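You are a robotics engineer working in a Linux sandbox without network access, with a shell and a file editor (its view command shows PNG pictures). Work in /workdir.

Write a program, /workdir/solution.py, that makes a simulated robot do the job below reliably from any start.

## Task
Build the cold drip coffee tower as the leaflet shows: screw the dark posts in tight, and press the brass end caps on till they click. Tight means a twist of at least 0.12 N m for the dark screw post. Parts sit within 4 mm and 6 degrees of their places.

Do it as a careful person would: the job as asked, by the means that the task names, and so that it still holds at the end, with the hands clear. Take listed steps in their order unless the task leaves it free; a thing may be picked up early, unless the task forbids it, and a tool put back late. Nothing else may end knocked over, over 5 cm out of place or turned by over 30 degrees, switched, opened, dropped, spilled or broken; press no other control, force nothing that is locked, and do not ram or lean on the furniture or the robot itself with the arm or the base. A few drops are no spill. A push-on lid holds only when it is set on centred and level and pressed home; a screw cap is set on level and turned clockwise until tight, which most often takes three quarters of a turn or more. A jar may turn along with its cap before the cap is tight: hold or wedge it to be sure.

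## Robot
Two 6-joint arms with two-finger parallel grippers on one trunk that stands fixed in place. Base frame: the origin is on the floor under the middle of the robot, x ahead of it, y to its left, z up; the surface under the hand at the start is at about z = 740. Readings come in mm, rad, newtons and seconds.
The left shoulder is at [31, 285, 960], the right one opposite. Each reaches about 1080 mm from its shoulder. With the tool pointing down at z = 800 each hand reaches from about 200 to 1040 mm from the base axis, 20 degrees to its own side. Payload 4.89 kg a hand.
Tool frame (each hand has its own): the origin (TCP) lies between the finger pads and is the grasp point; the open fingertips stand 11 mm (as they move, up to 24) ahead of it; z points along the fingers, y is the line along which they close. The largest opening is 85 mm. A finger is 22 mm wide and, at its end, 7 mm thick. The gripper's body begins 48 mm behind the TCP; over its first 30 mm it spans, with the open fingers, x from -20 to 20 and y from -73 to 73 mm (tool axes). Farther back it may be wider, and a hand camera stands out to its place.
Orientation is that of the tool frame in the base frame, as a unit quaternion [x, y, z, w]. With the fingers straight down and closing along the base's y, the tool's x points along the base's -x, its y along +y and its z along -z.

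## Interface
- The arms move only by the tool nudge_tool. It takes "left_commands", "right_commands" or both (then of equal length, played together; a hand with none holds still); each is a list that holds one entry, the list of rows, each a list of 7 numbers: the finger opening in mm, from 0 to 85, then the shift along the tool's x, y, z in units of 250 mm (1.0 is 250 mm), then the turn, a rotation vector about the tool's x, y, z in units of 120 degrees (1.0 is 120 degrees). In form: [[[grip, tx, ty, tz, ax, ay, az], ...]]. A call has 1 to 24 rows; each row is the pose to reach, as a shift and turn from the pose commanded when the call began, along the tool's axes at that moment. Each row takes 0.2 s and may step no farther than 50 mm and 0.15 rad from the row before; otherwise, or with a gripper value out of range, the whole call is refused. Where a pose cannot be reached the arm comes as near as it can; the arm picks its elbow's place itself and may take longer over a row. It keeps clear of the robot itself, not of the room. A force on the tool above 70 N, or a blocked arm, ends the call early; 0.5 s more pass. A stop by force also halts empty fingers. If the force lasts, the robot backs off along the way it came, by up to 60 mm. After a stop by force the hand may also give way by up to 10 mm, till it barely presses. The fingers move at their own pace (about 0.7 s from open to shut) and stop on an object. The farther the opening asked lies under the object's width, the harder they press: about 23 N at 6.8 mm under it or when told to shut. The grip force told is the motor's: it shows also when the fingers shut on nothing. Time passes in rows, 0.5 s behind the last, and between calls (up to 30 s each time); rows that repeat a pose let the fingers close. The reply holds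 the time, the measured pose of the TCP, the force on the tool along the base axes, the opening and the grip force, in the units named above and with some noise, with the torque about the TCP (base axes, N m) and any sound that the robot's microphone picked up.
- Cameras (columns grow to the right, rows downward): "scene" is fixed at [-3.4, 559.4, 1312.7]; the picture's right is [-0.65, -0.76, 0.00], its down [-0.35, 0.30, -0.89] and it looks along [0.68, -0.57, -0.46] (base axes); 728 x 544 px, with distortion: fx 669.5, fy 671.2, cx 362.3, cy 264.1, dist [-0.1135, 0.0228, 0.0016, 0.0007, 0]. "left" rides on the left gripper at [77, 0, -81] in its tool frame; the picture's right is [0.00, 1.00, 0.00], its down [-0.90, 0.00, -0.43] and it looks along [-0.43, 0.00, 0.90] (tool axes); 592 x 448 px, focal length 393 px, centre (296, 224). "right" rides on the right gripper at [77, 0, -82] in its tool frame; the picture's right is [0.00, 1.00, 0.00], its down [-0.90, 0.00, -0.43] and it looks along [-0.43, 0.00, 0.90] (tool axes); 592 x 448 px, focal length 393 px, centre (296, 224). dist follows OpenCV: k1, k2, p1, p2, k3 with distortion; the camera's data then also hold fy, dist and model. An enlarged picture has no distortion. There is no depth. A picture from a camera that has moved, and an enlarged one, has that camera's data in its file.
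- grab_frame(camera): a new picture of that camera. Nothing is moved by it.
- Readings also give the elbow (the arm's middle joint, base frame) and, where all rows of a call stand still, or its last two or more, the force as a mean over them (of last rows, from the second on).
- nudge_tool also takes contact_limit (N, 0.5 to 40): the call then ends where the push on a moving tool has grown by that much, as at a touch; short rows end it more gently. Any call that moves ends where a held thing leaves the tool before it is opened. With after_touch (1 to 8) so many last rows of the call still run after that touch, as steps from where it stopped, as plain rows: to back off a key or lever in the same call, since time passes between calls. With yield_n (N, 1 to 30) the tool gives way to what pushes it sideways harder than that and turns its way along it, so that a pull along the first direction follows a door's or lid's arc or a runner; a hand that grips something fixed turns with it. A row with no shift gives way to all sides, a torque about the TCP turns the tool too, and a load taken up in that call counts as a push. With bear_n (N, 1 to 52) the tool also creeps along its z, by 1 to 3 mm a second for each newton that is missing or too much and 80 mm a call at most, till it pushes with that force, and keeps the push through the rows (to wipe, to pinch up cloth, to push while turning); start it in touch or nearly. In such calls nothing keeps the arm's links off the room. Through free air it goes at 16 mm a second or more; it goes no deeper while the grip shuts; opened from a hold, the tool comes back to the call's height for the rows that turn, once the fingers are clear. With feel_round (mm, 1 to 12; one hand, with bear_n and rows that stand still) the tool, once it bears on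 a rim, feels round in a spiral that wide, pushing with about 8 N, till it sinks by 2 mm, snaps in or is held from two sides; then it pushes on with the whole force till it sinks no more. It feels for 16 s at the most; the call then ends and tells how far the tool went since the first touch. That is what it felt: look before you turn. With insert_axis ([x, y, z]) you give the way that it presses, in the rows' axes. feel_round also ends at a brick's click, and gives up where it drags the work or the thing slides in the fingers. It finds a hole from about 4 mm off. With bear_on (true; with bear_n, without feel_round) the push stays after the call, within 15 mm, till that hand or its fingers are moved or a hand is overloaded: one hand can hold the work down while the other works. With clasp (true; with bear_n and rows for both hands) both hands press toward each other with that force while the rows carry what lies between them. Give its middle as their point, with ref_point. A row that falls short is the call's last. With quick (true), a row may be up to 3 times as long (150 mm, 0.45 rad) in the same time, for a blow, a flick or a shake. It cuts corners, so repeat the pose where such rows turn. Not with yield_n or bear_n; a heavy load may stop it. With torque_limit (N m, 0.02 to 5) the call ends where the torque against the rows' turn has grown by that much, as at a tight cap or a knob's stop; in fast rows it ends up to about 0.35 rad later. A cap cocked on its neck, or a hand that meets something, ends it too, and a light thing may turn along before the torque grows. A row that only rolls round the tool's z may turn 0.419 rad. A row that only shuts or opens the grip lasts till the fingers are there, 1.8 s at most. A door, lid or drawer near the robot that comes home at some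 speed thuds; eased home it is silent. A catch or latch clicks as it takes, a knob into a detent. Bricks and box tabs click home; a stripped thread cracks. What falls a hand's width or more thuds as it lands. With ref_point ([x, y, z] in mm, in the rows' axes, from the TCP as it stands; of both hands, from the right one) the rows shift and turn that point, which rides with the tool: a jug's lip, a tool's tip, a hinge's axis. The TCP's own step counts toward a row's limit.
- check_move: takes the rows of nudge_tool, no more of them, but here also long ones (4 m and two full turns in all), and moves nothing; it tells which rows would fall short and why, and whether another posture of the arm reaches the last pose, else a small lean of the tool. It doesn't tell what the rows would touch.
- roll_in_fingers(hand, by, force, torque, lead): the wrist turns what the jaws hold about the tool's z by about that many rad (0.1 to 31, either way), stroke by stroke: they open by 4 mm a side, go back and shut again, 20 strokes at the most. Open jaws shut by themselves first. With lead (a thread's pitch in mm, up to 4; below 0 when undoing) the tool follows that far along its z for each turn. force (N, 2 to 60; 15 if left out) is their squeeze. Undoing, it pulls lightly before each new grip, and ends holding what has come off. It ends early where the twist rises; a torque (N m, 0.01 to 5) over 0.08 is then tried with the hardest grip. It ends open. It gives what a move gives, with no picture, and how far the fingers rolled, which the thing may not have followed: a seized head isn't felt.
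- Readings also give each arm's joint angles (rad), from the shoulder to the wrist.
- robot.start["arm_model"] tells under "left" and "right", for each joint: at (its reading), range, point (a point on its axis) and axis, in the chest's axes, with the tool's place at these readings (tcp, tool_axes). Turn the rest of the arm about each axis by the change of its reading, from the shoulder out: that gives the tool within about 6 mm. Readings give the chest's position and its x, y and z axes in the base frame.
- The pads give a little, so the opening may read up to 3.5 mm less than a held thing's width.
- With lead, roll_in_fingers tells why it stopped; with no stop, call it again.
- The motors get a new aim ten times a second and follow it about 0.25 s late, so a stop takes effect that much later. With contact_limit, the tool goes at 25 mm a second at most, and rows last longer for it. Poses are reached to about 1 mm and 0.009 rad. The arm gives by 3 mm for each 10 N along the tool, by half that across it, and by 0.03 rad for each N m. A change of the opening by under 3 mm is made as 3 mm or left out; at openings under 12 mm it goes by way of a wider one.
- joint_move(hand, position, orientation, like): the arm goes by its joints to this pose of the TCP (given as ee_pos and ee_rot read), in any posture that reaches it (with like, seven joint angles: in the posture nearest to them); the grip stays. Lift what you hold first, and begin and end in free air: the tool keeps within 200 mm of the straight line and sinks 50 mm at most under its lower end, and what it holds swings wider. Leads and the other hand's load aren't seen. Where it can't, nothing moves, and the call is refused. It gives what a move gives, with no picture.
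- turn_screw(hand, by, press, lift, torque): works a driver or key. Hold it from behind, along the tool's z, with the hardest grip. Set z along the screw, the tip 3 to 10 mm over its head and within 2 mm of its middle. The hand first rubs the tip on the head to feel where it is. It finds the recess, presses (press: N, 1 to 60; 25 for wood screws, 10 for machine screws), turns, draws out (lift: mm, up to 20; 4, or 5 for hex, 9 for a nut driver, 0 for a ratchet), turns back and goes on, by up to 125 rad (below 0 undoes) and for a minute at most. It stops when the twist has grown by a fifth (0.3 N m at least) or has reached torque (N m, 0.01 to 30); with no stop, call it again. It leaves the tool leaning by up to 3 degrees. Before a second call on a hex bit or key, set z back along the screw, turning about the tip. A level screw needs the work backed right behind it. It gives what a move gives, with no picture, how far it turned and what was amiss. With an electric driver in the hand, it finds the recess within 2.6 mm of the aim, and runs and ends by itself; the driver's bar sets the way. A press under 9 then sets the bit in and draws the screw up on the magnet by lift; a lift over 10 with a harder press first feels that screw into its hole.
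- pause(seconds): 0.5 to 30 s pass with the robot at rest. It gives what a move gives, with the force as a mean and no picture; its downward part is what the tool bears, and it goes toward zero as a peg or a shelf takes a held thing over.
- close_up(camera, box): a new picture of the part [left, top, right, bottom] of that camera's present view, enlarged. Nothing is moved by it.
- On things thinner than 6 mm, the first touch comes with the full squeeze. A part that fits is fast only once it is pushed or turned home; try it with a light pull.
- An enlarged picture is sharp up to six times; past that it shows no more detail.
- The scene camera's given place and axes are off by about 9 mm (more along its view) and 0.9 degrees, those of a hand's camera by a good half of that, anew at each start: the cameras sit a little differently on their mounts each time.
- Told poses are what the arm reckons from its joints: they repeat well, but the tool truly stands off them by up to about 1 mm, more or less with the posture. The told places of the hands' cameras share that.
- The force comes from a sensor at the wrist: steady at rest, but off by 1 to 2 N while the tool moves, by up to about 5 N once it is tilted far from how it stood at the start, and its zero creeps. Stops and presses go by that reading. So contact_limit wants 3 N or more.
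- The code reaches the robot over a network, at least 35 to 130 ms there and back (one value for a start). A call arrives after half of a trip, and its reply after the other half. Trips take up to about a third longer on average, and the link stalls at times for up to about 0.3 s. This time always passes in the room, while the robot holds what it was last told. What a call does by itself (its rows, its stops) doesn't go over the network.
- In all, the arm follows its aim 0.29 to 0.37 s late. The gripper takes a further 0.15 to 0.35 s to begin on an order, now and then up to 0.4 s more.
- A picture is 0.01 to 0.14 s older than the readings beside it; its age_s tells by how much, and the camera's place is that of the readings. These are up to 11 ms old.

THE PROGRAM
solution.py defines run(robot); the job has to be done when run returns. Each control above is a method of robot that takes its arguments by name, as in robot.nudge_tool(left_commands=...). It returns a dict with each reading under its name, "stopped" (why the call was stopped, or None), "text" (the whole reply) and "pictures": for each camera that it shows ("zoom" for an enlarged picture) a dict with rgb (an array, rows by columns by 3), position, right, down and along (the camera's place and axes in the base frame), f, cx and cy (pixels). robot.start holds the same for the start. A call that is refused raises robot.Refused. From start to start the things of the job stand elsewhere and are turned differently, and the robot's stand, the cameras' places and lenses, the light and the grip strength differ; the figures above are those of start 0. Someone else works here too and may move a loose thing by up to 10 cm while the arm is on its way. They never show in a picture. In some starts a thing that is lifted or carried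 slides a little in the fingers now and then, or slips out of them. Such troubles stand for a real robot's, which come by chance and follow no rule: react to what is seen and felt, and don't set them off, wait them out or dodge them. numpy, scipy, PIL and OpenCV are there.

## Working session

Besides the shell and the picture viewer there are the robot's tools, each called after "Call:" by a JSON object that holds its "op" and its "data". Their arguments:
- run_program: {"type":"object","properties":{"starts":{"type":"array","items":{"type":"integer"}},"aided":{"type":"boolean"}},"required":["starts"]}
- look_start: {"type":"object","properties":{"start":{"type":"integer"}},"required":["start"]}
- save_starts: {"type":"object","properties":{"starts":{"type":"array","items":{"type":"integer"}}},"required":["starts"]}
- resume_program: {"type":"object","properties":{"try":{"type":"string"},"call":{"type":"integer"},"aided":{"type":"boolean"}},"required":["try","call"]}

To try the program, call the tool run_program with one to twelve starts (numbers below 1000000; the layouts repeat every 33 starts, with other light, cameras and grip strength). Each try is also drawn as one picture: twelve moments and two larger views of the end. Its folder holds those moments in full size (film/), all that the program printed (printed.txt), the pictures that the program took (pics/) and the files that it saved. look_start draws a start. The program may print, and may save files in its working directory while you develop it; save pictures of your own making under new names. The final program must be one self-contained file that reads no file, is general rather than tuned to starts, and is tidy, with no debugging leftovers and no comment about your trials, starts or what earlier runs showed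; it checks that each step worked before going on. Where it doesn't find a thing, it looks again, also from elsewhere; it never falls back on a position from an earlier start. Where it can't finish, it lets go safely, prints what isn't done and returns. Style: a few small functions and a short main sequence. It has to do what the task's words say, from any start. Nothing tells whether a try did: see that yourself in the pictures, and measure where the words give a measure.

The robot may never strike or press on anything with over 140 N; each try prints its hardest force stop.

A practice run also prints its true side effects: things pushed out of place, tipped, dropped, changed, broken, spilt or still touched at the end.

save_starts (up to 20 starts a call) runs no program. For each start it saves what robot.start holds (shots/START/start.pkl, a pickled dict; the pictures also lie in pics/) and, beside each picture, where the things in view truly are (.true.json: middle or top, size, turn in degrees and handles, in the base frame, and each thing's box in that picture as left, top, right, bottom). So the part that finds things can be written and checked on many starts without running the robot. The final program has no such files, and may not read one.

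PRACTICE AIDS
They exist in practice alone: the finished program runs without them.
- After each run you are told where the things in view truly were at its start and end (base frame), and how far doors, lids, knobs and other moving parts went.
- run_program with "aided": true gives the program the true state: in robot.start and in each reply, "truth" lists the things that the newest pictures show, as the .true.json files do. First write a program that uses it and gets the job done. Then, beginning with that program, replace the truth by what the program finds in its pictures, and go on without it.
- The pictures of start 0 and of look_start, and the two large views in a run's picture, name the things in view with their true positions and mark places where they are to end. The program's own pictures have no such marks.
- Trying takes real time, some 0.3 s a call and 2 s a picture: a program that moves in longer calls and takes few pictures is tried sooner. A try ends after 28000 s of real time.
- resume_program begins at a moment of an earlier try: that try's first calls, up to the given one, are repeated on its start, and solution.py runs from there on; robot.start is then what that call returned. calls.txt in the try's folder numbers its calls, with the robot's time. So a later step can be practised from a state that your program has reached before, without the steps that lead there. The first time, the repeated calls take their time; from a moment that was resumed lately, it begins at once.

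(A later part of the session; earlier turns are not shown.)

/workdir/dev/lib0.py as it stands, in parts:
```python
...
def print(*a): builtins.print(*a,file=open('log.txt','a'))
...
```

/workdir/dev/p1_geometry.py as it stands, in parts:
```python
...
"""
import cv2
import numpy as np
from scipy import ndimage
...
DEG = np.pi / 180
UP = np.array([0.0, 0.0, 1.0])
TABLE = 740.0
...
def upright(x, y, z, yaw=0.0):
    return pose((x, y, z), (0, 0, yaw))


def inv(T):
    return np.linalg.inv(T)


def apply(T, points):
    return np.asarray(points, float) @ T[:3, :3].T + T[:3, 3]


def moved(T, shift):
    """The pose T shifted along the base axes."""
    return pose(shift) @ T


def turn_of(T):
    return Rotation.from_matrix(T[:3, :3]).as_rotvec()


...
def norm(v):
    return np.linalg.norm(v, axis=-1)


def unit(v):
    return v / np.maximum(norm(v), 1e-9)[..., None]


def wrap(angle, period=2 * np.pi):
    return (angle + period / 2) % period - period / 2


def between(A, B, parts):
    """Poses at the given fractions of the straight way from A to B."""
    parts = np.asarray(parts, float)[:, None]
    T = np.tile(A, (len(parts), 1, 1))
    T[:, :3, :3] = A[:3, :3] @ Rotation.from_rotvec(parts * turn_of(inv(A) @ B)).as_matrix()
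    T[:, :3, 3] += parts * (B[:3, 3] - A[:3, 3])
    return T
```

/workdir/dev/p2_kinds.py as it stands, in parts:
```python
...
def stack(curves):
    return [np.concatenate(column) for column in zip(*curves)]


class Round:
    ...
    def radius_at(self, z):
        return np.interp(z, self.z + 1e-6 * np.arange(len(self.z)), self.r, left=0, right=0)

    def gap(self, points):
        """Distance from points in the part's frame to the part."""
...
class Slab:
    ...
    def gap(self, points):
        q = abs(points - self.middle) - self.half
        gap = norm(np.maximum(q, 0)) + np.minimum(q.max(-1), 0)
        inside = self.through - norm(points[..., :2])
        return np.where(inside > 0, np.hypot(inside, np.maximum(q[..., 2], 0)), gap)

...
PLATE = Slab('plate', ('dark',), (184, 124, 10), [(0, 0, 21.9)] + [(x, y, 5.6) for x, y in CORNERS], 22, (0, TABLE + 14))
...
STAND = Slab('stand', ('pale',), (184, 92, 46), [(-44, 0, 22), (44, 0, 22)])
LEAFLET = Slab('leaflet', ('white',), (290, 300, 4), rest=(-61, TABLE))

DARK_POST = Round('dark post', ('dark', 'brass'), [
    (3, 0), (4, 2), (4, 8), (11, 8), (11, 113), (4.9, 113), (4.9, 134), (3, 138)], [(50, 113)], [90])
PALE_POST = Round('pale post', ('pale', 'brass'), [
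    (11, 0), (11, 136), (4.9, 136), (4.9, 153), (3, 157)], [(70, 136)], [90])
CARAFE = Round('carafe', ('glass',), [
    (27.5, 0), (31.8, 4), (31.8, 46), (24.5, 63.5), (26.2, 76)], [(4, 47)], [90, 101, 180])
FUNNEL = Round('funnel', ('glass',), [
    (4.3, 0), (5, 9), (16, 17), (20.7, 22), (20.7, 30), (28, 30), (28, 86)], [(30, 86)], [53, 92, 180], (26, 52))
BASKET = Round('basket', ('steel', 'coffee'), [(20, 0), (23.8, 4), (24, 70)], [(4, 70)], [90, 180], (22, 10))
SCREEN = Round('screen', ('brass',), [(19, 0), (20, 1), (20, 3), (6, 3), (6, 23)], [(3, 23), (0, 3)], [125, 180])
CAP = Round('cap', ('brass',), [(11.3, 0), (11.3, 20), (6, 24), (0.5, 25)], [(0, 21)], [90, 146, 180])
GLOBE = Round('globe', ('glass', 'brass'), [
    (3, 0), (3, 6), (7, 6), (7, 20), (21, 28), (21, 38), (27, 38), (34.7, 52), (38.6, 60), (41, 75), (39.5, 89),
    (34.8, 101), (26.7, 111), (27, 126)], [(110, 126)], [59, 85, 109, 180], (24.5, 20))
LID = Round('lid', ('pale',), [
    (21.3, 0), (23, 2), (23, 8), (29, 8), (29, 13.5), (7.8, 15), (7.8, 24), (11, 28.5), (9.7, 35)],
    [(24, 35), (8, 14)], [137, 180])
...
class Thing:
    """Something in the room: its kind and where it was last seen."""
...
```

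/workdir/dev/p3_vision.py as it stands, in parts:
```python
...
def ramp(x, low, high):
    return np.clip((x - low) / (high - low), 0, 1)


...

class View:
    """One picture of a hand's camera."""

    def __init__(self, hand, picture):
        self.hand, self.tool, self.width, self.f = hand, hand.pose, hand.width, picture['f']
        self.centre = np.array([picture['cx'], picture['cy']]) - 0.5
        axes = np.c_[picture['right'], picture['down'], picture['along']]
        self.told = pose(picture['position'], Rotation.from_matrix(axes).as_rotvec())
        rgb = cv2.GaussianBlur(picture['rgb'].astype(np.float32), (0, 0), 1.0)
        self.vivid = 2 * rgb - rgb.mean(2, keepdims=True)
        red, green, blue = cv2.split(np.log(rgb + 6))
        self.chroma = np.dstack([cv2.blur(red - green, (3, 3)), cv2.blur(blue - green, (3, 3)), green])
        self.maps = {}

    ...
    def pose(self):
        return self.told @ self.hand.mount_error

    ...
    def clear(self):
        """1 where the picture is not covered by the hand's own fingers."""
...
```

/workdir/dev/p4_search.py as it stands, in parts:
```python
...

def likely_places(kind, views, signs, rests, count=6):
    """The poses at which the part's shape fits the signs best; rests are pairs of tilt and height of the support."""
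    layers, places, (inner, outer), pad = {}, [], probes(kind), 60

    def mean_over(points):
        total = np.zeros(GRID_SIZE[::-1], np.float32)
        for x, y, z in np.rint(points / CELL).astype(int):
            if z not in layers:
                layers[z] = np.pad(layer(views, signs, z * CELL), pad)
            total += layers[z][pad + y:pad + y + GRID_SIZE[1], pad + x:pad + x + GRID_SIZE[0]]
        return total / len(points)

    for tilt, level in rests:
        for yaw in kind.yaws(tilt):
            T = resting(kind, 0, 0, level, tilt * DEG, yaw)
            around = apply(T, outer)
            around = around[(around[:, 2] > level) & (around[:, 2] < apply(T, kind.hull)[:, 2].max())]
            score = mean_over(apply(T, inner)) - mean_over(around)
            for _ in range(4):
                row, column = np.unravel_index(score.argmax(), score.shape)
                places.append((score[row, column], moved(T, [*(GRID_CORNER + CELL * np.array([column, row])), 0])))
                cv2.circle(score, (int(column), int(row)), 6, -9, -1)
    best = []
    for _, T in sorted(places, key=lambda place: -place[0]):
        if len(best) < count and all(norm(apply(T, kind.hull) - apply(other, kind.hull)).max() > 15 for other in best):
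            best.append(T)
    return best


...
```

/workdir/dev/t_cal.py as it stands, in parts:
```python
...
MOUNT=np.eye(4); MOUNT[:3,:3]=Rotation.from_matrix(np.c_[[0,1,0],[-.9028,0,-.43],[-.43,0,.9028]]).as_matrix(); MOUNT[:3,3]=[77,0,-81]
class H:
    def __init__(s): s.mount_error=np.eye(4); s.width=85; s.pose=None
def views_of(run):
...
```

View /workdir/pics/m.png

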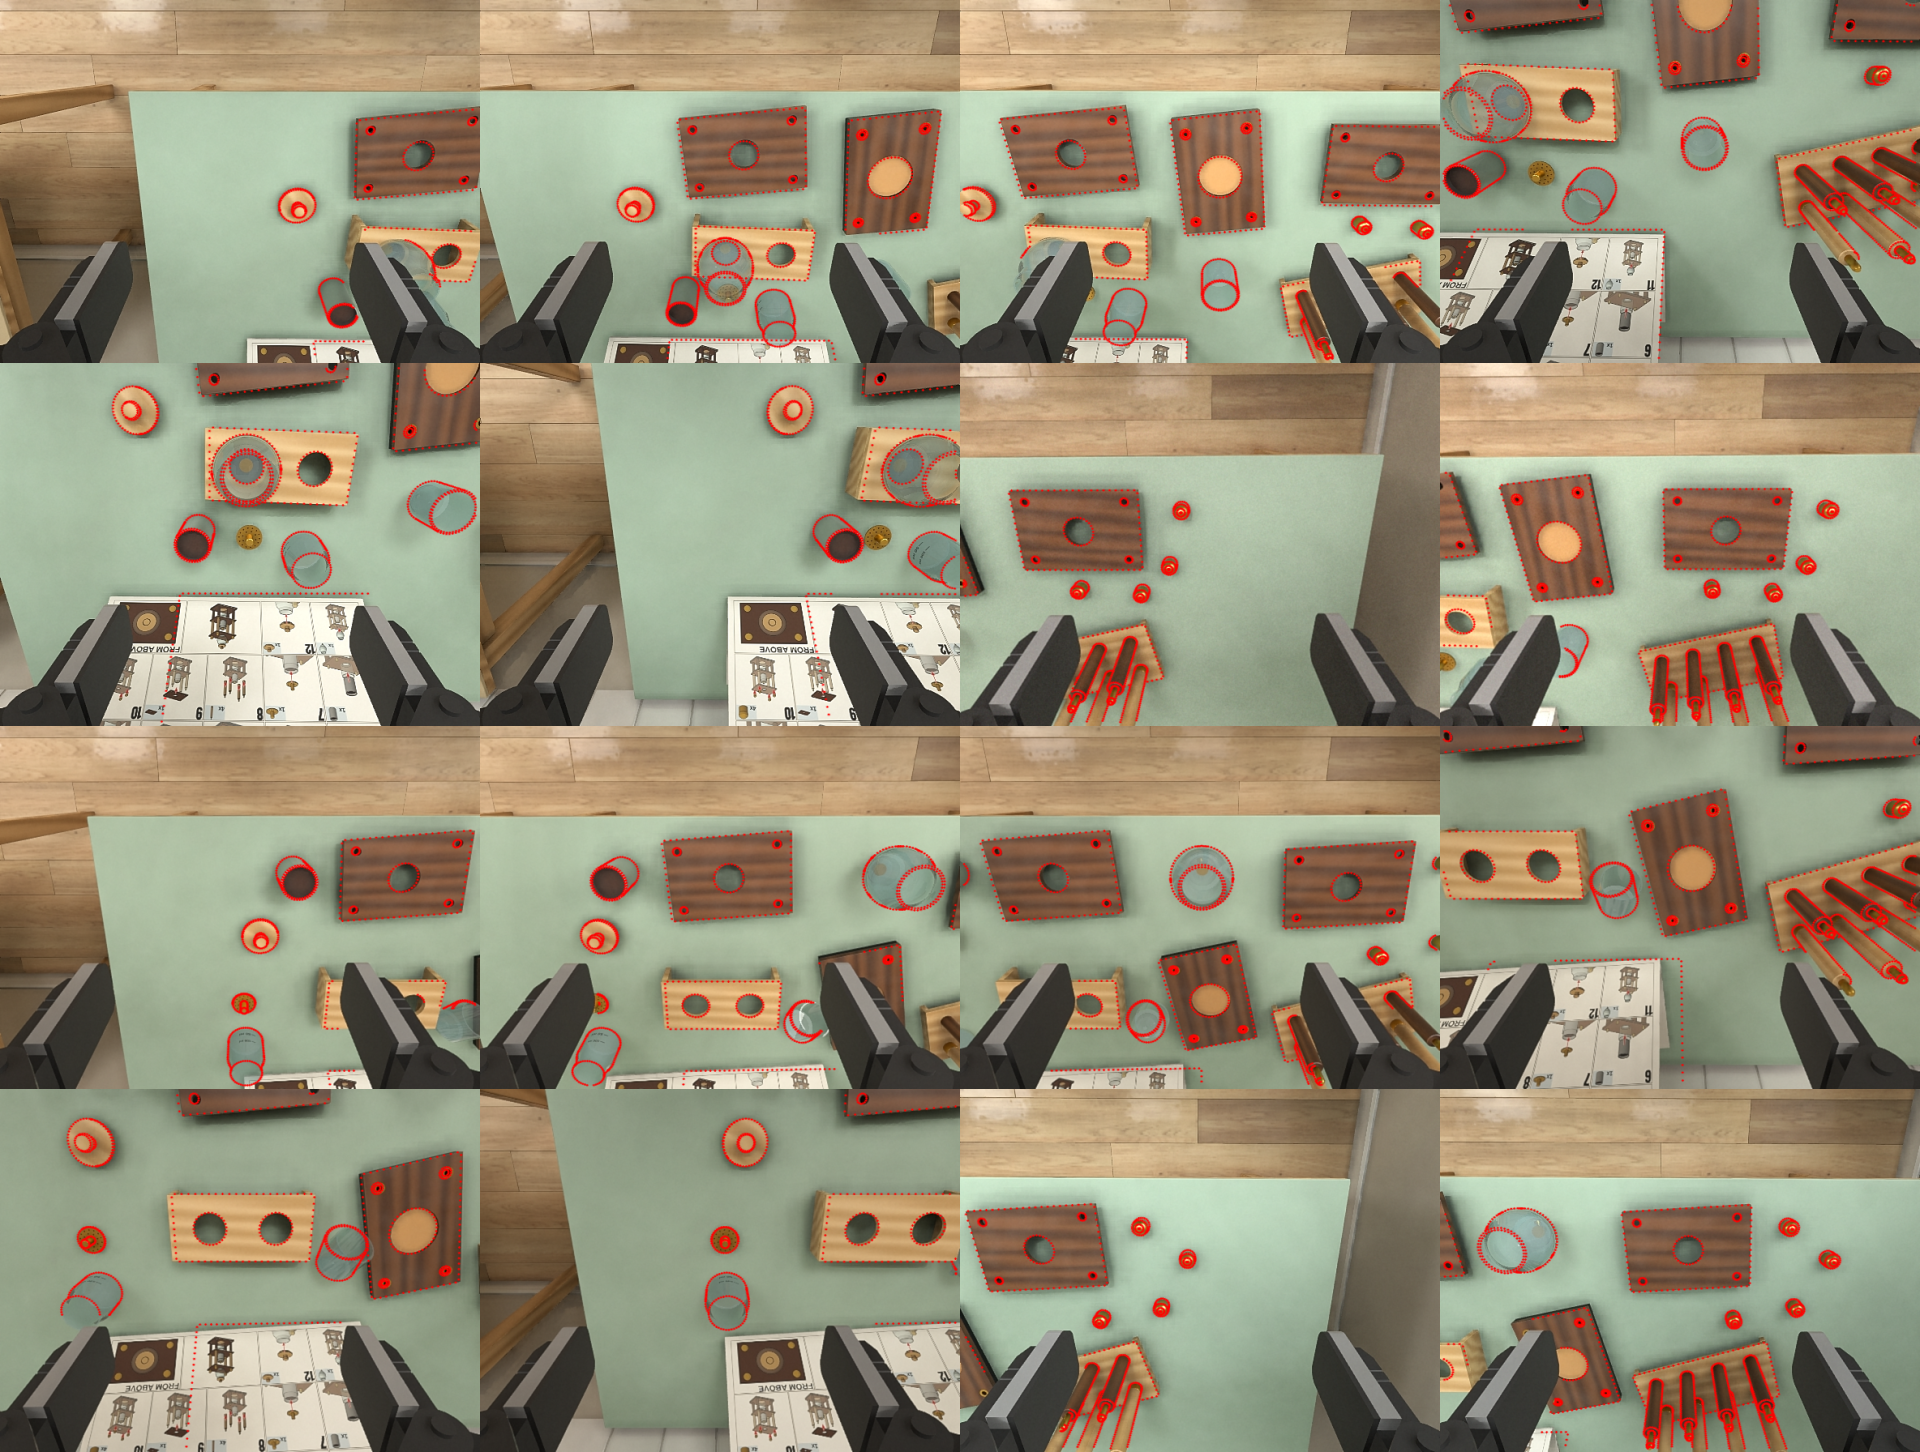

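```bash
cd /workdir; sed -i "s/(290, 300, 4), rest/(297, 420, 4), rest/; s/GLOBE = Round('globe', ('glass', 'brass'), \[/GLOBE = Round('globe', ('glass',), [/" dev/p2_kinds.py; sed -i "s/rests, count=6):/rests, count=8):/; s/inner, outer), pad = {}, \[\], probes(kind), 60/inner, outer), pad = {}, [], probes(kind), 70/" dev/p4_search.py
cat > dev/p5_arm.py <<'EOF'


# ---------------------------------------------------------------- the arms

class Trouble(Exception):
    """A step did not go as it should."""


DOWN = pose(turn=(0, np.pi, 0))
SPARE = 13.0      # how much wider than a part the fingers open
SQUEEZE = 3.5     # how far under its width they close to carry it


def finger_tip(width):
    """How far the fingertips stand ahead of the TCP at that opening."""
    return 11 + 57.15 * (np.sqrt(1 - (0.641 - (85 - width) / 114.3) ** 2) - 0.7675)


def hand_balls(opening, width=None):
    """Balls (x, y, z, radius) that fill the hand, the pads first, with the fingers as long as they get at width."""
    y, tip = opening / 2, finger_tip(opening if width is None else width)
    finger = [(x, y + 3.5, tip - back, 3.5) for x in (-7, 0, 7) for back in (3.5, 11, 20, 32)]
    finger += [(0, y + 7.5, tip - back, 6.5) for back in (16, 27, 38)]
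    finger += [(x, b, c, 11) for x in (-8, 8) for b, c in (
        (y + 6, tip - 54), (y + 20, tip - 54), (y / 2 + 38, tip / 2 - 67), (56, -82))]
    body = [(0, 0, -68, 20), (0, 20, -68, 20), (0, -20, -68, 20), (0, 0, -112, 43), (0, 0, -150, 45), (0, 0, -195, 50),
            (-40, 0, -86, 18), (-40, 0, -112, 18), (84, 8, -93, 25), (84, -8, -93, 25), (55, 0, -120, 20)]
    return np.array([(a, side * b, c, r) for a, b, c, r in finger for side in (-1, 1)] + body, float)


PADS = 24


def tool_pose(q):
    """Poses from rows of x, y, z, yaw, tilt and roll; with no turn the fingers point down."""
    T = np.tile(DOWN, (len(q), 1, 1))
    T[:, :3, :3] = Rotation.from_euler('ZYX', q[:, 3:] * [1, -1, 1]).as_matrix() @ DOWN[:3, :3]
    T[:, :3, 3] = q[:, :3]
    return T


def arm_posture(side, tools):
    """For each pose of the tool: balls that fill the arm, how hard the pose is to reach, and the last joint's angle."""
    root, along = np.array([60, 420 * side, 960]), tools[:, :3, 2]
    hub = tools[:, :3, 3] - 242 * along
    away = norm(hub[:, :2] - root[:2])
    swing = np.arctan2(hub[:, 1] - root[1], hub[:, 0] - root[0]) + side * np.arcsin(134 / np.maximum(away, 135))
    out = np.c_[np.cos(swing), np.sin(swing), 0 * swing]
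    across = np.cross(UP, out)
    link = unit(np.cross(along, across))
    inward = -side * across
    wrist = hub - 100 * link - 134 * inward
    span = norm(wrist - root)
    lift = np.arcsin((wrist[:, 2] - root[2]) / span) + np.arccos(np.clip((425 ** 2 + span ** 2 - 392 ** 2) / (850 * span), -1, 1))
    elbow = root + 425 * (np.cos(lift)[:, None] * out + np.sin(lift)[:, None] * UP)
    centres = [hub, hub - 50 * link, wrist + 134 * inward, wrist + 70 * inward]
    centres += [wrist + k * (elbow - wrist) for k in np.linspace(0, 1, 7)]
    centres += [elbow + 138 * inward + k * (root - elbow) for k in (0, 0.2, 0.4, 0.6)]
    radii = np.r_[[60] * 4, np.linspace(60, 72, 7), [78] * 4]
    roll = np.arctan2((tools[:, :3, 1] * link).sum(1), -(tools[:, :3, 0] * link).sum(1))
    lean = abs((along * across).sum(1))
    reachable = (span < 802) & (away > 310) & (abs(roll) < 166 * DEG) & (lean < 0.85) & (along[:, 2] < -0.4)
    strain = ramp(span, 760, 802) + ramp(away, 370, 310) + ramp(abs(roll), 2.3, 2.9) / 2 + ramp(lean, 0.4, 0.85)
    return np.stack(centres, 1), radii, np.where(reachable, strain, np.inf), roll


class Hand:
    """One arm with its gripper and camera. load is the part that it holds, with its pose in the tool's frame."""

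    def __init__(self, robot, name, side):
        self.robot, self.name, self.side = robot, name, side
        self.grip, self.load, self.heard = 85.0, None, ''
        self.mount_error, self.table_tint = np.eye(4), None
        self.read(robot.start)
        self.mount = inv(self.pose) @ camera_pose(robot.start['pictures'][name])

    def read(self, reply):
        place, turn, torque, self.width, self.squeeze = (
            reply[f'{self.name}_{key}'] for key in ('ee_pos', 'ee_rot', 'wrist_torque', 'gripper_width', 'grip_force'))
        self.pose, self.twist = pose(place, Rotation.from_quat(turn).as_rotvec()), torque[2]
        self.heard += str(reply.get('heard', ''))

    def picture(self):
        return View(self, self.robot.grab_frame(camera=self.name)['pictures'][self.name])

    def config(self, tool):
        """x, y, z, yaw, tilt and roll of that pose, with a yaw that the last joint reaches without unwinding."""
        angles = Rotation.from_matrix(tool[:3, :3] @ DOWN[:3, :3]).as_euler('ZYX') * [1, -1, 1]
        roll = arm_posture(self.side, tool[None])[3][0]
        angles[0] = roll + wrap(angles[0] - roll)
        return np.r_[tool[:3, 3], angles]

    def play(self, poses, **limits):
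        """One call through these poses; tells whether it was stopped."""
        rows = [[self.grip, *T[:3, 3] / 250, *turn_of(T) / (120 * DEG)] for T in inv(self.pose) @ poses]
        reply = self.robot.nudge_tool(**{f'{self.name}_commands': [np.array(rows).tolist()]}, **limits)
        self.read(reply)
        if self.load and self.squeeze < 1:
            self.load = None
            raise Trouble('the part slipped out of the fingers')
        return bool(reply['stopped'])

    def set_grip(self, opening):
        if opening != self.grip:
            self.grip = float(opening)
            self.play(self.pose[None])

    def glide(self, goal, step=None, **limits):
        """Goes straight to the goal, easing in and out, by at most step a row; tells whether it was stopped on the way."""
        step, turn = step or (14 if self.load else 40), 0.08 if self.load else 0.12
        start, end = self.config(self.pose), self.config(goal)
        rows = max(norm(end[:3] - start[:3]) / step, norm(end[3:] - start[3:]) / turn)
        calls = int(rows / 21) + 1
        count = int(rows / calls) + 3
        ease = np.cumsum([min(k + 1, count - k, 3) for k in range(count)])
        for target in np.linspace(start, end, calls + 1)[1:]:
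            here = self.config(self.pose)
            if self.play(tool_pose(here + np.outer(ease / ease[-1], target - here)), **limits):
                return True
        return False

    def move(self, goal, within=3.0, **limits):
        """Glides to the goal and makes sure that it is there."""
        for _ in range(3):
            if self.glide(goal, **limits):
                raise Trouble(f'the {self.name} hand met something')
            miss = inv(self.pose) @ goal
            if max(norm(miss[:3, 3]), 100 * norm(turn_of(miss))) < within:
                return
        if norm(miss[:3, 3]) > 3:
            raise Trouble(f'the {self.name} hand fell short')
EOF
python - <<'EOF'
s=open('/workdir/dev/p3_vision.py').read()
s=s.replace('''class View:''','''def camera_pose(picture):
    axes = np.c_[picture['right'], picture['down'], picture['along']]
    return pose(picture['position'], Rotation.from_matrix(axes).as_rotvec())


class View:''')
s=s.replace('''        self.hand, self.tool, self.width, self.f = hand, hand.pose, hand.width, picture['f']
        self.centre = np.array([picture['cx'], picture['cy']]) - 0.5
        axes = np.c_[picture['right'], picture['down'], picture['along']]
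        self.told = pose(picture['position'], Rotation.from_matrix(axes).as_rotvec())
''','''        self.hand, self.width, self.told = hand, hand.width, camera_pose(picture)
        self.tool = self.told @ inv(hand.mount)
        self.f, self.centre = picture['f'], np.array([picture['cx'], picture['cy']]) - 0.5
''')
open('/workdir/dev/p3_vision.py','w').write(s)
s=open('/workdir/dev/t_cal.py').read()
s=s.replace("s.pose=None","s.pose=None; s.mount=MOUNT")
open('/workdir/dev/t_cal.py','w').write(s)
EOF
cat > dev/p6_plan.py <<'EOF'


# ---------------------------------------------------------------- planning

BACK_OFF = 70.0   # how far behind a grip the hand stops to look


def backed(tool, distance=BACK_OFF):
    return tool @ pose((0, 0, -distance))


def raised(tool, height):
    return moved(tool, UP * height)


class Room:
    """What is known of the table and the things on it."""

    def __init__(self, robot):
        self.hands = [Hand(robot, 'left', 1), Hand(robot, 'right', -1)]
        self.things, self.seats = [], []
        self.table = np.array([[430, -600, TABLE], [1130, 600, TABLE]])
        self.floor = TABLE + 220      # the hands keep this high until the table has been seen

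    def others(self, *things):
        return [t for t in self.things if t not in things]

    def gaps(self, centres, radii, things):
        """The least distance from each set of balls to the table, the walls and these things, up to 40 mm."""
        x, y, z = np.moveaxis(centres, -1, 0)
        (_, right, _), (back, left, _) = self.table.min(0), self.table.max(0)
        gaps = np.min([z - self.floor, back - x, left + 220 - y, y - right + 220], 0)
        low, high = centres.min((0, 1)) - 120, centres.max((0, 1)) + 120
        for thing in things:
            middle, size = thing.middle, thing.kind.size
            if (middle + size > low).all() and (middle - size < high).all():
                near = norm(centres - middle) < radii + size + 40
                gaps[near] = np.minimum(gaps[near], thing.gap(centres[near]))
        return np.minimum((gaps - radii).min(-1), 40)

    def clearance(self, hand, tools, balls, things):
        """For each pose of the tool: the room around the balls that ride on it and around the arm."""
        centres = np.einsum('nij,bj->nbi', tools[:, :3, :3], balls[:, :3]) + tools[:, None, :3, 3]
        arm, radii = arm_posture(hand.side, tools)[:2]
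        centres, radii = np.concatenate([centres, arm], 1), np.r_[balls[:, 3], radii]
        to_parked_arm = np.maximum(hand.side * centres[..., 1] + 360, 1110 - centres[..., 2]) - radii
        return np.minimum(self.gaps(centres, radii, things), to_parked_arm.min(-1))


def way_cost(room, hand, waypoints, balls):
    """The length of a way, counting tight places many times; infinite if the arm can't go it."""
    legs = [np.linspace(a, b, 2 + int(norm((b - a) * [1, 1, 1, 150, 200, 200]) / 14))[1:] for a, b in zip(waypoints, waypoints[1:])]
    tools = tool_pose(np.vstack([waypoints[0], *legs]))
    _, _, strain, roll = arm_posture(hand.side, tools)
    if np.isinf(strain[3:]).any() or abs(np.diff(roll)).max() > 1:
        return np.inf
    gaps = room.clearance(hand, tools, balls, room.things)
    if gaps.min() < min(6, gaps[0] - 1, gaps[-1] - 1):
        return np.inf
    return len(tools) + 2 * len(legs) + (30 * ramp(gaps, 35, 0) ** 3).sum()


def ways(start, goal):
    """Lists of ways from start to goal: first straight, or up, across and down; then by other stops."""
    top = max(start[2], goal[2])
    yield [[start, goal]] + [[start, np.r_[start[:2], z, start[3:]], np.r_[goal[:2], z, goal[3:]], goal]
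                             for z in top + np.array([0, 30, 60, 100, 150, 210, 280])]
    chance = np.random.default_rng(0)
    for _ in range(6):
        batch = []
        for _ in range(40):
            ends = [q + chance.uniform(0, 1) * np.r_[-120 * tool_pose(q[None])[0, :3, 2], 0, 0, 0] for q in (start, goal)]
            z, inward = top + chance.uniform(0, 300), chance.uniform(0, 200, 2)
            stops = [np.r_[q[0] - d * (q[0] > 560), q[1], z, q[3:]] for q, d in zip((start, goal), inward)]
            middle = (stops[0] + stops[1]) / 2 + chance.normal(0, [100, 100, 40, 0.3, 0.2, 0])
            batch.append([start, *(q for q in (ends[0], stops[0], middle, stops[1], ends[1]) if chance.random() < 0.6), goal])
        yield batch


def travel(room, hand, goal):
    """Takes the hand, with what it holds, round everything known to the goal."""
    balls = np.vstack([hand_balls(hand.width)] + ([hand.load.balls()] if hand.load else []))
    best, best_cost = None, np.inf
    for batch in ways(hand.config(hand.pose), hand.config(goal)):
        for way in batch:
            way = [way[0]] + [b for a, b in zip(way, way[1:]) if norm(b - a) > 0.01]
            cost = way_cost(room, hand, way, balls) if len(way) > 1 else 0
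            best, best_cost = (way, cost) if cost < best_cost else (best, best_cost)
        if best_cost < 170:
            break
    if best is None:
        raise Trouble(f'the {hand.name} hand has no free way')
    for stop in best[1:]:
        hand.move(tool_pose(stop[None])[0], 5.0)


def park(room, hand):
    spot = upright(450, 450 * hand.side, 1150) @ DOWN
    if norm(hand.pose[:3, 3] - spot[:3, 3]) > 10:
        travel(room, hand, spot)


def make_way(room, hand):
    for other in room.hands:
        if other is not hand:
            park(room, other)


def look(room, hand, point, distance, yaw=0.0):
    """A picture of the point from about that far and with about that yaw."""
    q = np.array([[0, 0, 0, yaw + a, tilt, 0, d] for a in np.arange(-60, 61, 20) * DEG
                  for tilt in np.arange(-20, 41, 10) * DEG for d in distance * np.array([0.85, 1, 1.15])])
    tools = tool_pose(q[:, :6])
    cameras = tools @ hand.mount
    tools[:, :3, 3] = point - q[:, 6:] * cameras[:, :3, 2] - cameras[:, :3, 3]
    gaps = room.clearance(hand, tools, hand_balls(hand.width), room.things)
    cost = arm_posture(hand.side, tools)[2] + abs(q[:, 3] - yaw) + 2 * abs(q[:, 4] + 10 * DEG) + 3 * abs(q[:, 6] / distance - 1)
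    cost = np.where(gaps > 25, cost, np.inf)
    if np.isinf(cost.min()):
        return []
    travel(room, hand, tools[cost.argmin()])
    return [hand.picture()]


Hold = namedtuple('Hold', 'tool width cost')


def plate_holds():
    """One finger in the middle hole and one on the long or the short edge."""
    for (x, y, yaw), width, cost in (((0, 41, 0), 41.8, 0), ((56, 0, 90), 72, 1)):
        for flip, tilt in product((0, 180), (-24, -16, -8, 0, 8, 16, 24)):
            turn = upright(x, y, 5, (yaw + flip) * DEG) @ pose(turn=(0, -tilt * DEG, 0)) @ DOWN
            yield Hold(backed(turn, finger_tip(width) - 14), width, cost + abs(tilt) / 8)


def round_holds(kind):
    """Both pads flat against one of the part's bands, at every tilt and depth that the hand has room for."""
    for (low, high), tilt, depth in product(kind.bands, range(-180, 180, 15), (2, 7, 13, 20)):
        for z in np.linspace(low + 1, high - 1, 2 + int((high - low) / 12)):
            turn = pose(UP * z, (0, -tilt * DEG, 0)) @ DOWN
            pad = apply(turn, [(x, 0, depth - back) for x in np.arange(-10, 11) for back in np.arange(1.5, 36)])
            half = np.sqrt(np.maximum(kind.radius_at(pad[:, 2]) ** 2 - pad[:, 0] ** 2, 0))
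            width, touched = 2 * half.max(), pad[half > half.max() - 0.3, 2]
            if touched.min() < low or touched.max() > high or width < 2 * kind.radius_at(z) - 0.3:
                continue
            tool, shut, wide = backed(turn, finger_tip(width) - depth), hand_balls(width)[PADS:], hand_balls(width + SPARE)
            tests = [(tool, shut)] + [(backed(tool, d), wide) for d in (0, 15, 30)]
            if all((kind.gap(apply(T, balls[:, :3])) > balls[:, 3] + 0.5).all() for T, balls in tests):
                yield Hold(tool, width, 2 * ramp(np.ptp(touched), 28, 4) + ramp(depth, 8, 2))


@lru_cache(None)
def holds(kind):
    return list(plate_holds() if kind is PLATE else round_holds(kind))


def aims(kind, where, hold):
    """The poses of the tool that have this hold on the part at that pose."""
    spins = np.arange(0, 360, 15 if kind is not PLATE and abs(where[2, 2]) > 0.99 else 180)
    return where @ np.array([upright(0, 0, 0, a * DEG) for a in spins]) @ hold.tool


def rise_of(room, kind, where, things):
    """How far the part has to be raised from that pose to be well clear."""
    balls, heights = Thing(kind, where).balls(), np.arange(35, 126, 10)
    gaps = room.gaps(balls[:, :3] + heights[:, None, None] * UP, balls[:, 3], things)
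    return heights[np.argmax(gaps >= min(24, gaps.max()))]


def aim_costs(room, hand, tools, width, rise, things):
    """How awkward each of these poses is for gripping or letting go; infinite where it can't be done."""
    stages = [tools, backed(tools, 20), backed(tools, 45), backed(tools), raised(tools, rise / 2), raised(tools, rise)]
    cost = np.max([arm_posture(hand.side, T)[2] for T in stages[::3] + stages[-1:]], 0) + 3 * (1 + tools[:, 2, 2])
    able = np.isfinite(cost)
    if able.any():
        balls, poses = hand_balls(width + SPARE, width), np.concatenate([T[able] for T in stages])
        tips, rest = (room.clearance(hand, poses, b, things).reshape(6, -1).min(0) for b in np.split(balls, [PADS]))
        cost[able] += np.where((tips > 1.5) & (rest > 3), 2 * ramp(tips, 5, 1) + 4 * ramp(rest, 18, 2) ** 2, np.inf)
    return cost


def stroke_costs(costs):
    """For turning clockwise from each aim through those before it: the cost, and the angle that is free."""
    worst = np.maximum.accumulate([np.roll(costs, k) for k in range(11)], 0)[3:]
    angles = np.arange(3, 11) * 15 * DEG
    totals = worst + 3 / angles[:, None]
    return totals.min(0), angles[totals.argmin(0)]


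Plan = namedtuple('Plan', 'cost hand thing hold pick lift place drop stroke')


def best_plan(room, parts, goal, screwed=False):
    """The easiest way to bring one of the parts to the goal, or None."""
    best = Plan(np.inf, *[None] * 8)
    for thing in parts:
        kind, things = thing.kind, room.others(thing)
        lift, drop = (rise_of(room, kind, T, things) for T in (thing.pose, goal))
        for hold, hand in product(sorted(holds(kind), key=lambda h: h.cost), room.hands):
            picks, places = aims(kind, thing.pose, hold), aims(kind, goal, hold)
            least = sum((arm_posture(hand.side, T)[2] + 3 * (1 + T[:, 2, 2])).min() for T in (picks, places))
            if hold.cost + least >= best.cost:
                continue
            to_place, strokes = aim_costs(room, hand, places, hold.width, drop, things), np.zeros(len(places))
            if screwed:
                to_place, strokes = stroke_costs(to_place)
            if hold.cost + to_place.min() >= best.cost:
                continue
            rolls = [arm_posture(hand.side, T)[3] for T in (picks, places)]
            costs = aim_costs(room, hand, picks, hold.width, lift, things)[:, None] + to_place
            costs += hold.cost + 0.1 * (abs(rolls[0][:, None] - rolls[1]) + abs(rolls[0][:, None]))
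            i, j = np.unravel_index(costs.argmin(), costs.shape)
            if costs[i, j] < best.cost:
                best = Plan(costs[i, j], hand, thing, hold, picks[i], lift, places[j], drop, strokes[j])
    return best if best.hand else None
EOF
python - <<'EOF'
s=open('/workdir/dev/p1_geometry.py').read()
s=s.replace("import cv2\n","from collections import namedtuple\nfrom functools import lru_cache\nfrom itertools import product\n\nimport cv2\n")
a=s.index('def between(')
s=s[:a].rstrip()+'\n'
open('/workdir/dev/p1_geometry.py','w').write(s)
EOF
cat > dev/t_holds.py <<'EOF'
import glob
for m in sorted(glob.glob('/workdir/dev/p[1-6]_*.py')): exec(open(m).read())
import time
for k in (DARK_POST,PALE_POST,CARAFE,FUNNEL,BASKET,SCREEN,CAP,GLOBE,LID,PLATE):
    t=time.time(); Hs=holds(k); tl=[round(np.arctan2(h.tool[0,2],-h.tool[2,2])/DEG) for h in Hs]
    print(k.name,len(Hs),'%.1fs'%(time.time()-t),{a:'%.1f/w%.0f'%min((h.cost,h.width) for h,b in zip(Hs,tl) if b==a) for a in sorted(set(tl)) if a%30==0 or abs(a)<61})
T=upright(570.9,171.5,1019.9)@DOWN
c,r,s,roll=arm_posture(1,T[None]); print(c[0,10],roll)
c,r,s,roll=arm_posture(1,(upright(570.9,171.5,1019.9,1.0)@DOWN)[None]); print(roll)
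EOF
python dev/t_holds.py
```

```text
dark post 407 0.6s {-150: '0.2/w22', -120: '0.2/w22', -90: '0.7/w22', -60: '0.2/w22', -45: '0.0/w22', -30: '0.0/w22', -15: '0.0/w22', 0: '0.0/w22', 15: '0.0/w22', 30: '0.0/w22', 45: '0.0/w22', 60: '0.2/w22', 90: '0.7/w22', 120: '0.2/w22', 150: '0.2/w22'}
pale post 383 0.5s {-120: '0.2/w22', -90: '0.7/w22', -60: '0.2/w22', -45: '0.0/w22', -30: '0.0/w22', -15: '0.0/w22', 0: '0.0/w22', 15: '0.0/w22', 30: '0.0/w22', 45: '0.0/w22', 60: '0.2/w22', 90: '0.7/w22', 120: '0.2/w22', 150: '0.2/w22'}
carafe 290 0.3s {-180: '0.0/w64', -150: '0.0/w64', -120: '0.0/w64', -90: '0.7/w64', -60: '0.0/w64', -45: '0.0/w64', -30: '0.2/w64', -15: '0.0/w64', 0: '0.0/w64', 15: '0.0/w64', 30: '0.2/w64', 45: '0.0/w64', 60: '0.0/w64', 90: '0.7/w64', 120: '0.0/w64', 150: '0.0/w64'}
funnel 464 0.5s {-180: '0.0/w56', -150: '0.0/w56', -120: '0.1/w56', -90: '0.7/w56', -60: '0.1/w56', -45: '0.0/w56', -30: '0.0/w56', -15: '0.0/w56', 0: '0.0/w56', 15: '0.0/w56', 30: '0.0/w56', 45: '0.0/w56', 60: '0.1/w56', 90: '0.7/w56', 120: '0.1/w56', 150: '0.0/w56'}
basket 428 0.5s {-180: '0.0/w48', -150: '0.0/w48', -120: '0.1/w48', -90: '0.7/w48', -60: '0.1/w48', -45: '0.0/w48', -30: '0.0/w48', -15: '0.0/w48', 0: '0.0/w48', 15: '0.0/w48', 30: '0.0/w48', 45: '0.0/w48', 60: '0.1/w48', 90: '0.7/w48', 120: '0.1/w48', 150: '0.0/w48'}
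screen 257 0.4s {-180: '2.0/w40', -150: '2.0/w40', -120: '2.0/w40', -90: '1.4/w12', -60: '1.2/w12', -45: '1.0/w12', -30: '1.1/w12', -15: '1.2/w12', 0: '1.2/w12', 15: '1.2/w12', 30: '1.1/w12', 45: '1.0/w12', 60: '1.2/w12', 90: '1.4/w12', 120: '2.0/w40', 150: '2.0/w40'}
cap 288 0.3s {-180: '0.7/w23', -150: '0.7/w23', -120: '0.7/w23', -90: '0.8/w23', -60: '0.7/w23', -45: '0.7/w23', -30: '0.7/w23', -15: '0.7/w23', 0: '0.7/w23', 15: '0.7/w23', 30: '0.7/w23', 45: '0.7/w23', 60: '0.7/w23', 90: '0.8/w23', 120: '0.7/w23', 150: '0.7/w23'}
globe 60 0.2s {-90: '1.4/w54', -60: '1.2/w54', -45: '1.7/w54', -30: '1.8/w54', -15: '1.2/w54', 0: '1.3/w54', 15: '1.2/w54', 30: '1.8/w54', 45: '1.7/w54', 60: '1.2/w54', 90: '1.4/w54'}
lid 260 0.4s {-180: '1.9/w58', -150: '1.9/w58', -120: '1.9/w58', -90: '2.0/w22', -60: '1.9/w58', -45: '1.9/w58', -30: '1.9/w58', -15: '1.9/w58', 0: '1.9/w58', 15: '1.9/w58', 30: '1.9/w58', 45: '1.9/w58', 60: '1.9/w58', 90: '2.0/w22', 120: '1.9/w58', 150: '1.9/w58'}
plate 28 0.0s {-24: '3.0/w42', -16: '2.0/w42', -8: '1.0/w42', 0: '0.0/w42', 8: '1.0/w42', 16: '2.0/w42', 24: '3.0/w42'}
[ 135.85991352  403.4658226  1377.84793226] [-0.21460051]
[-1.21460051]
```

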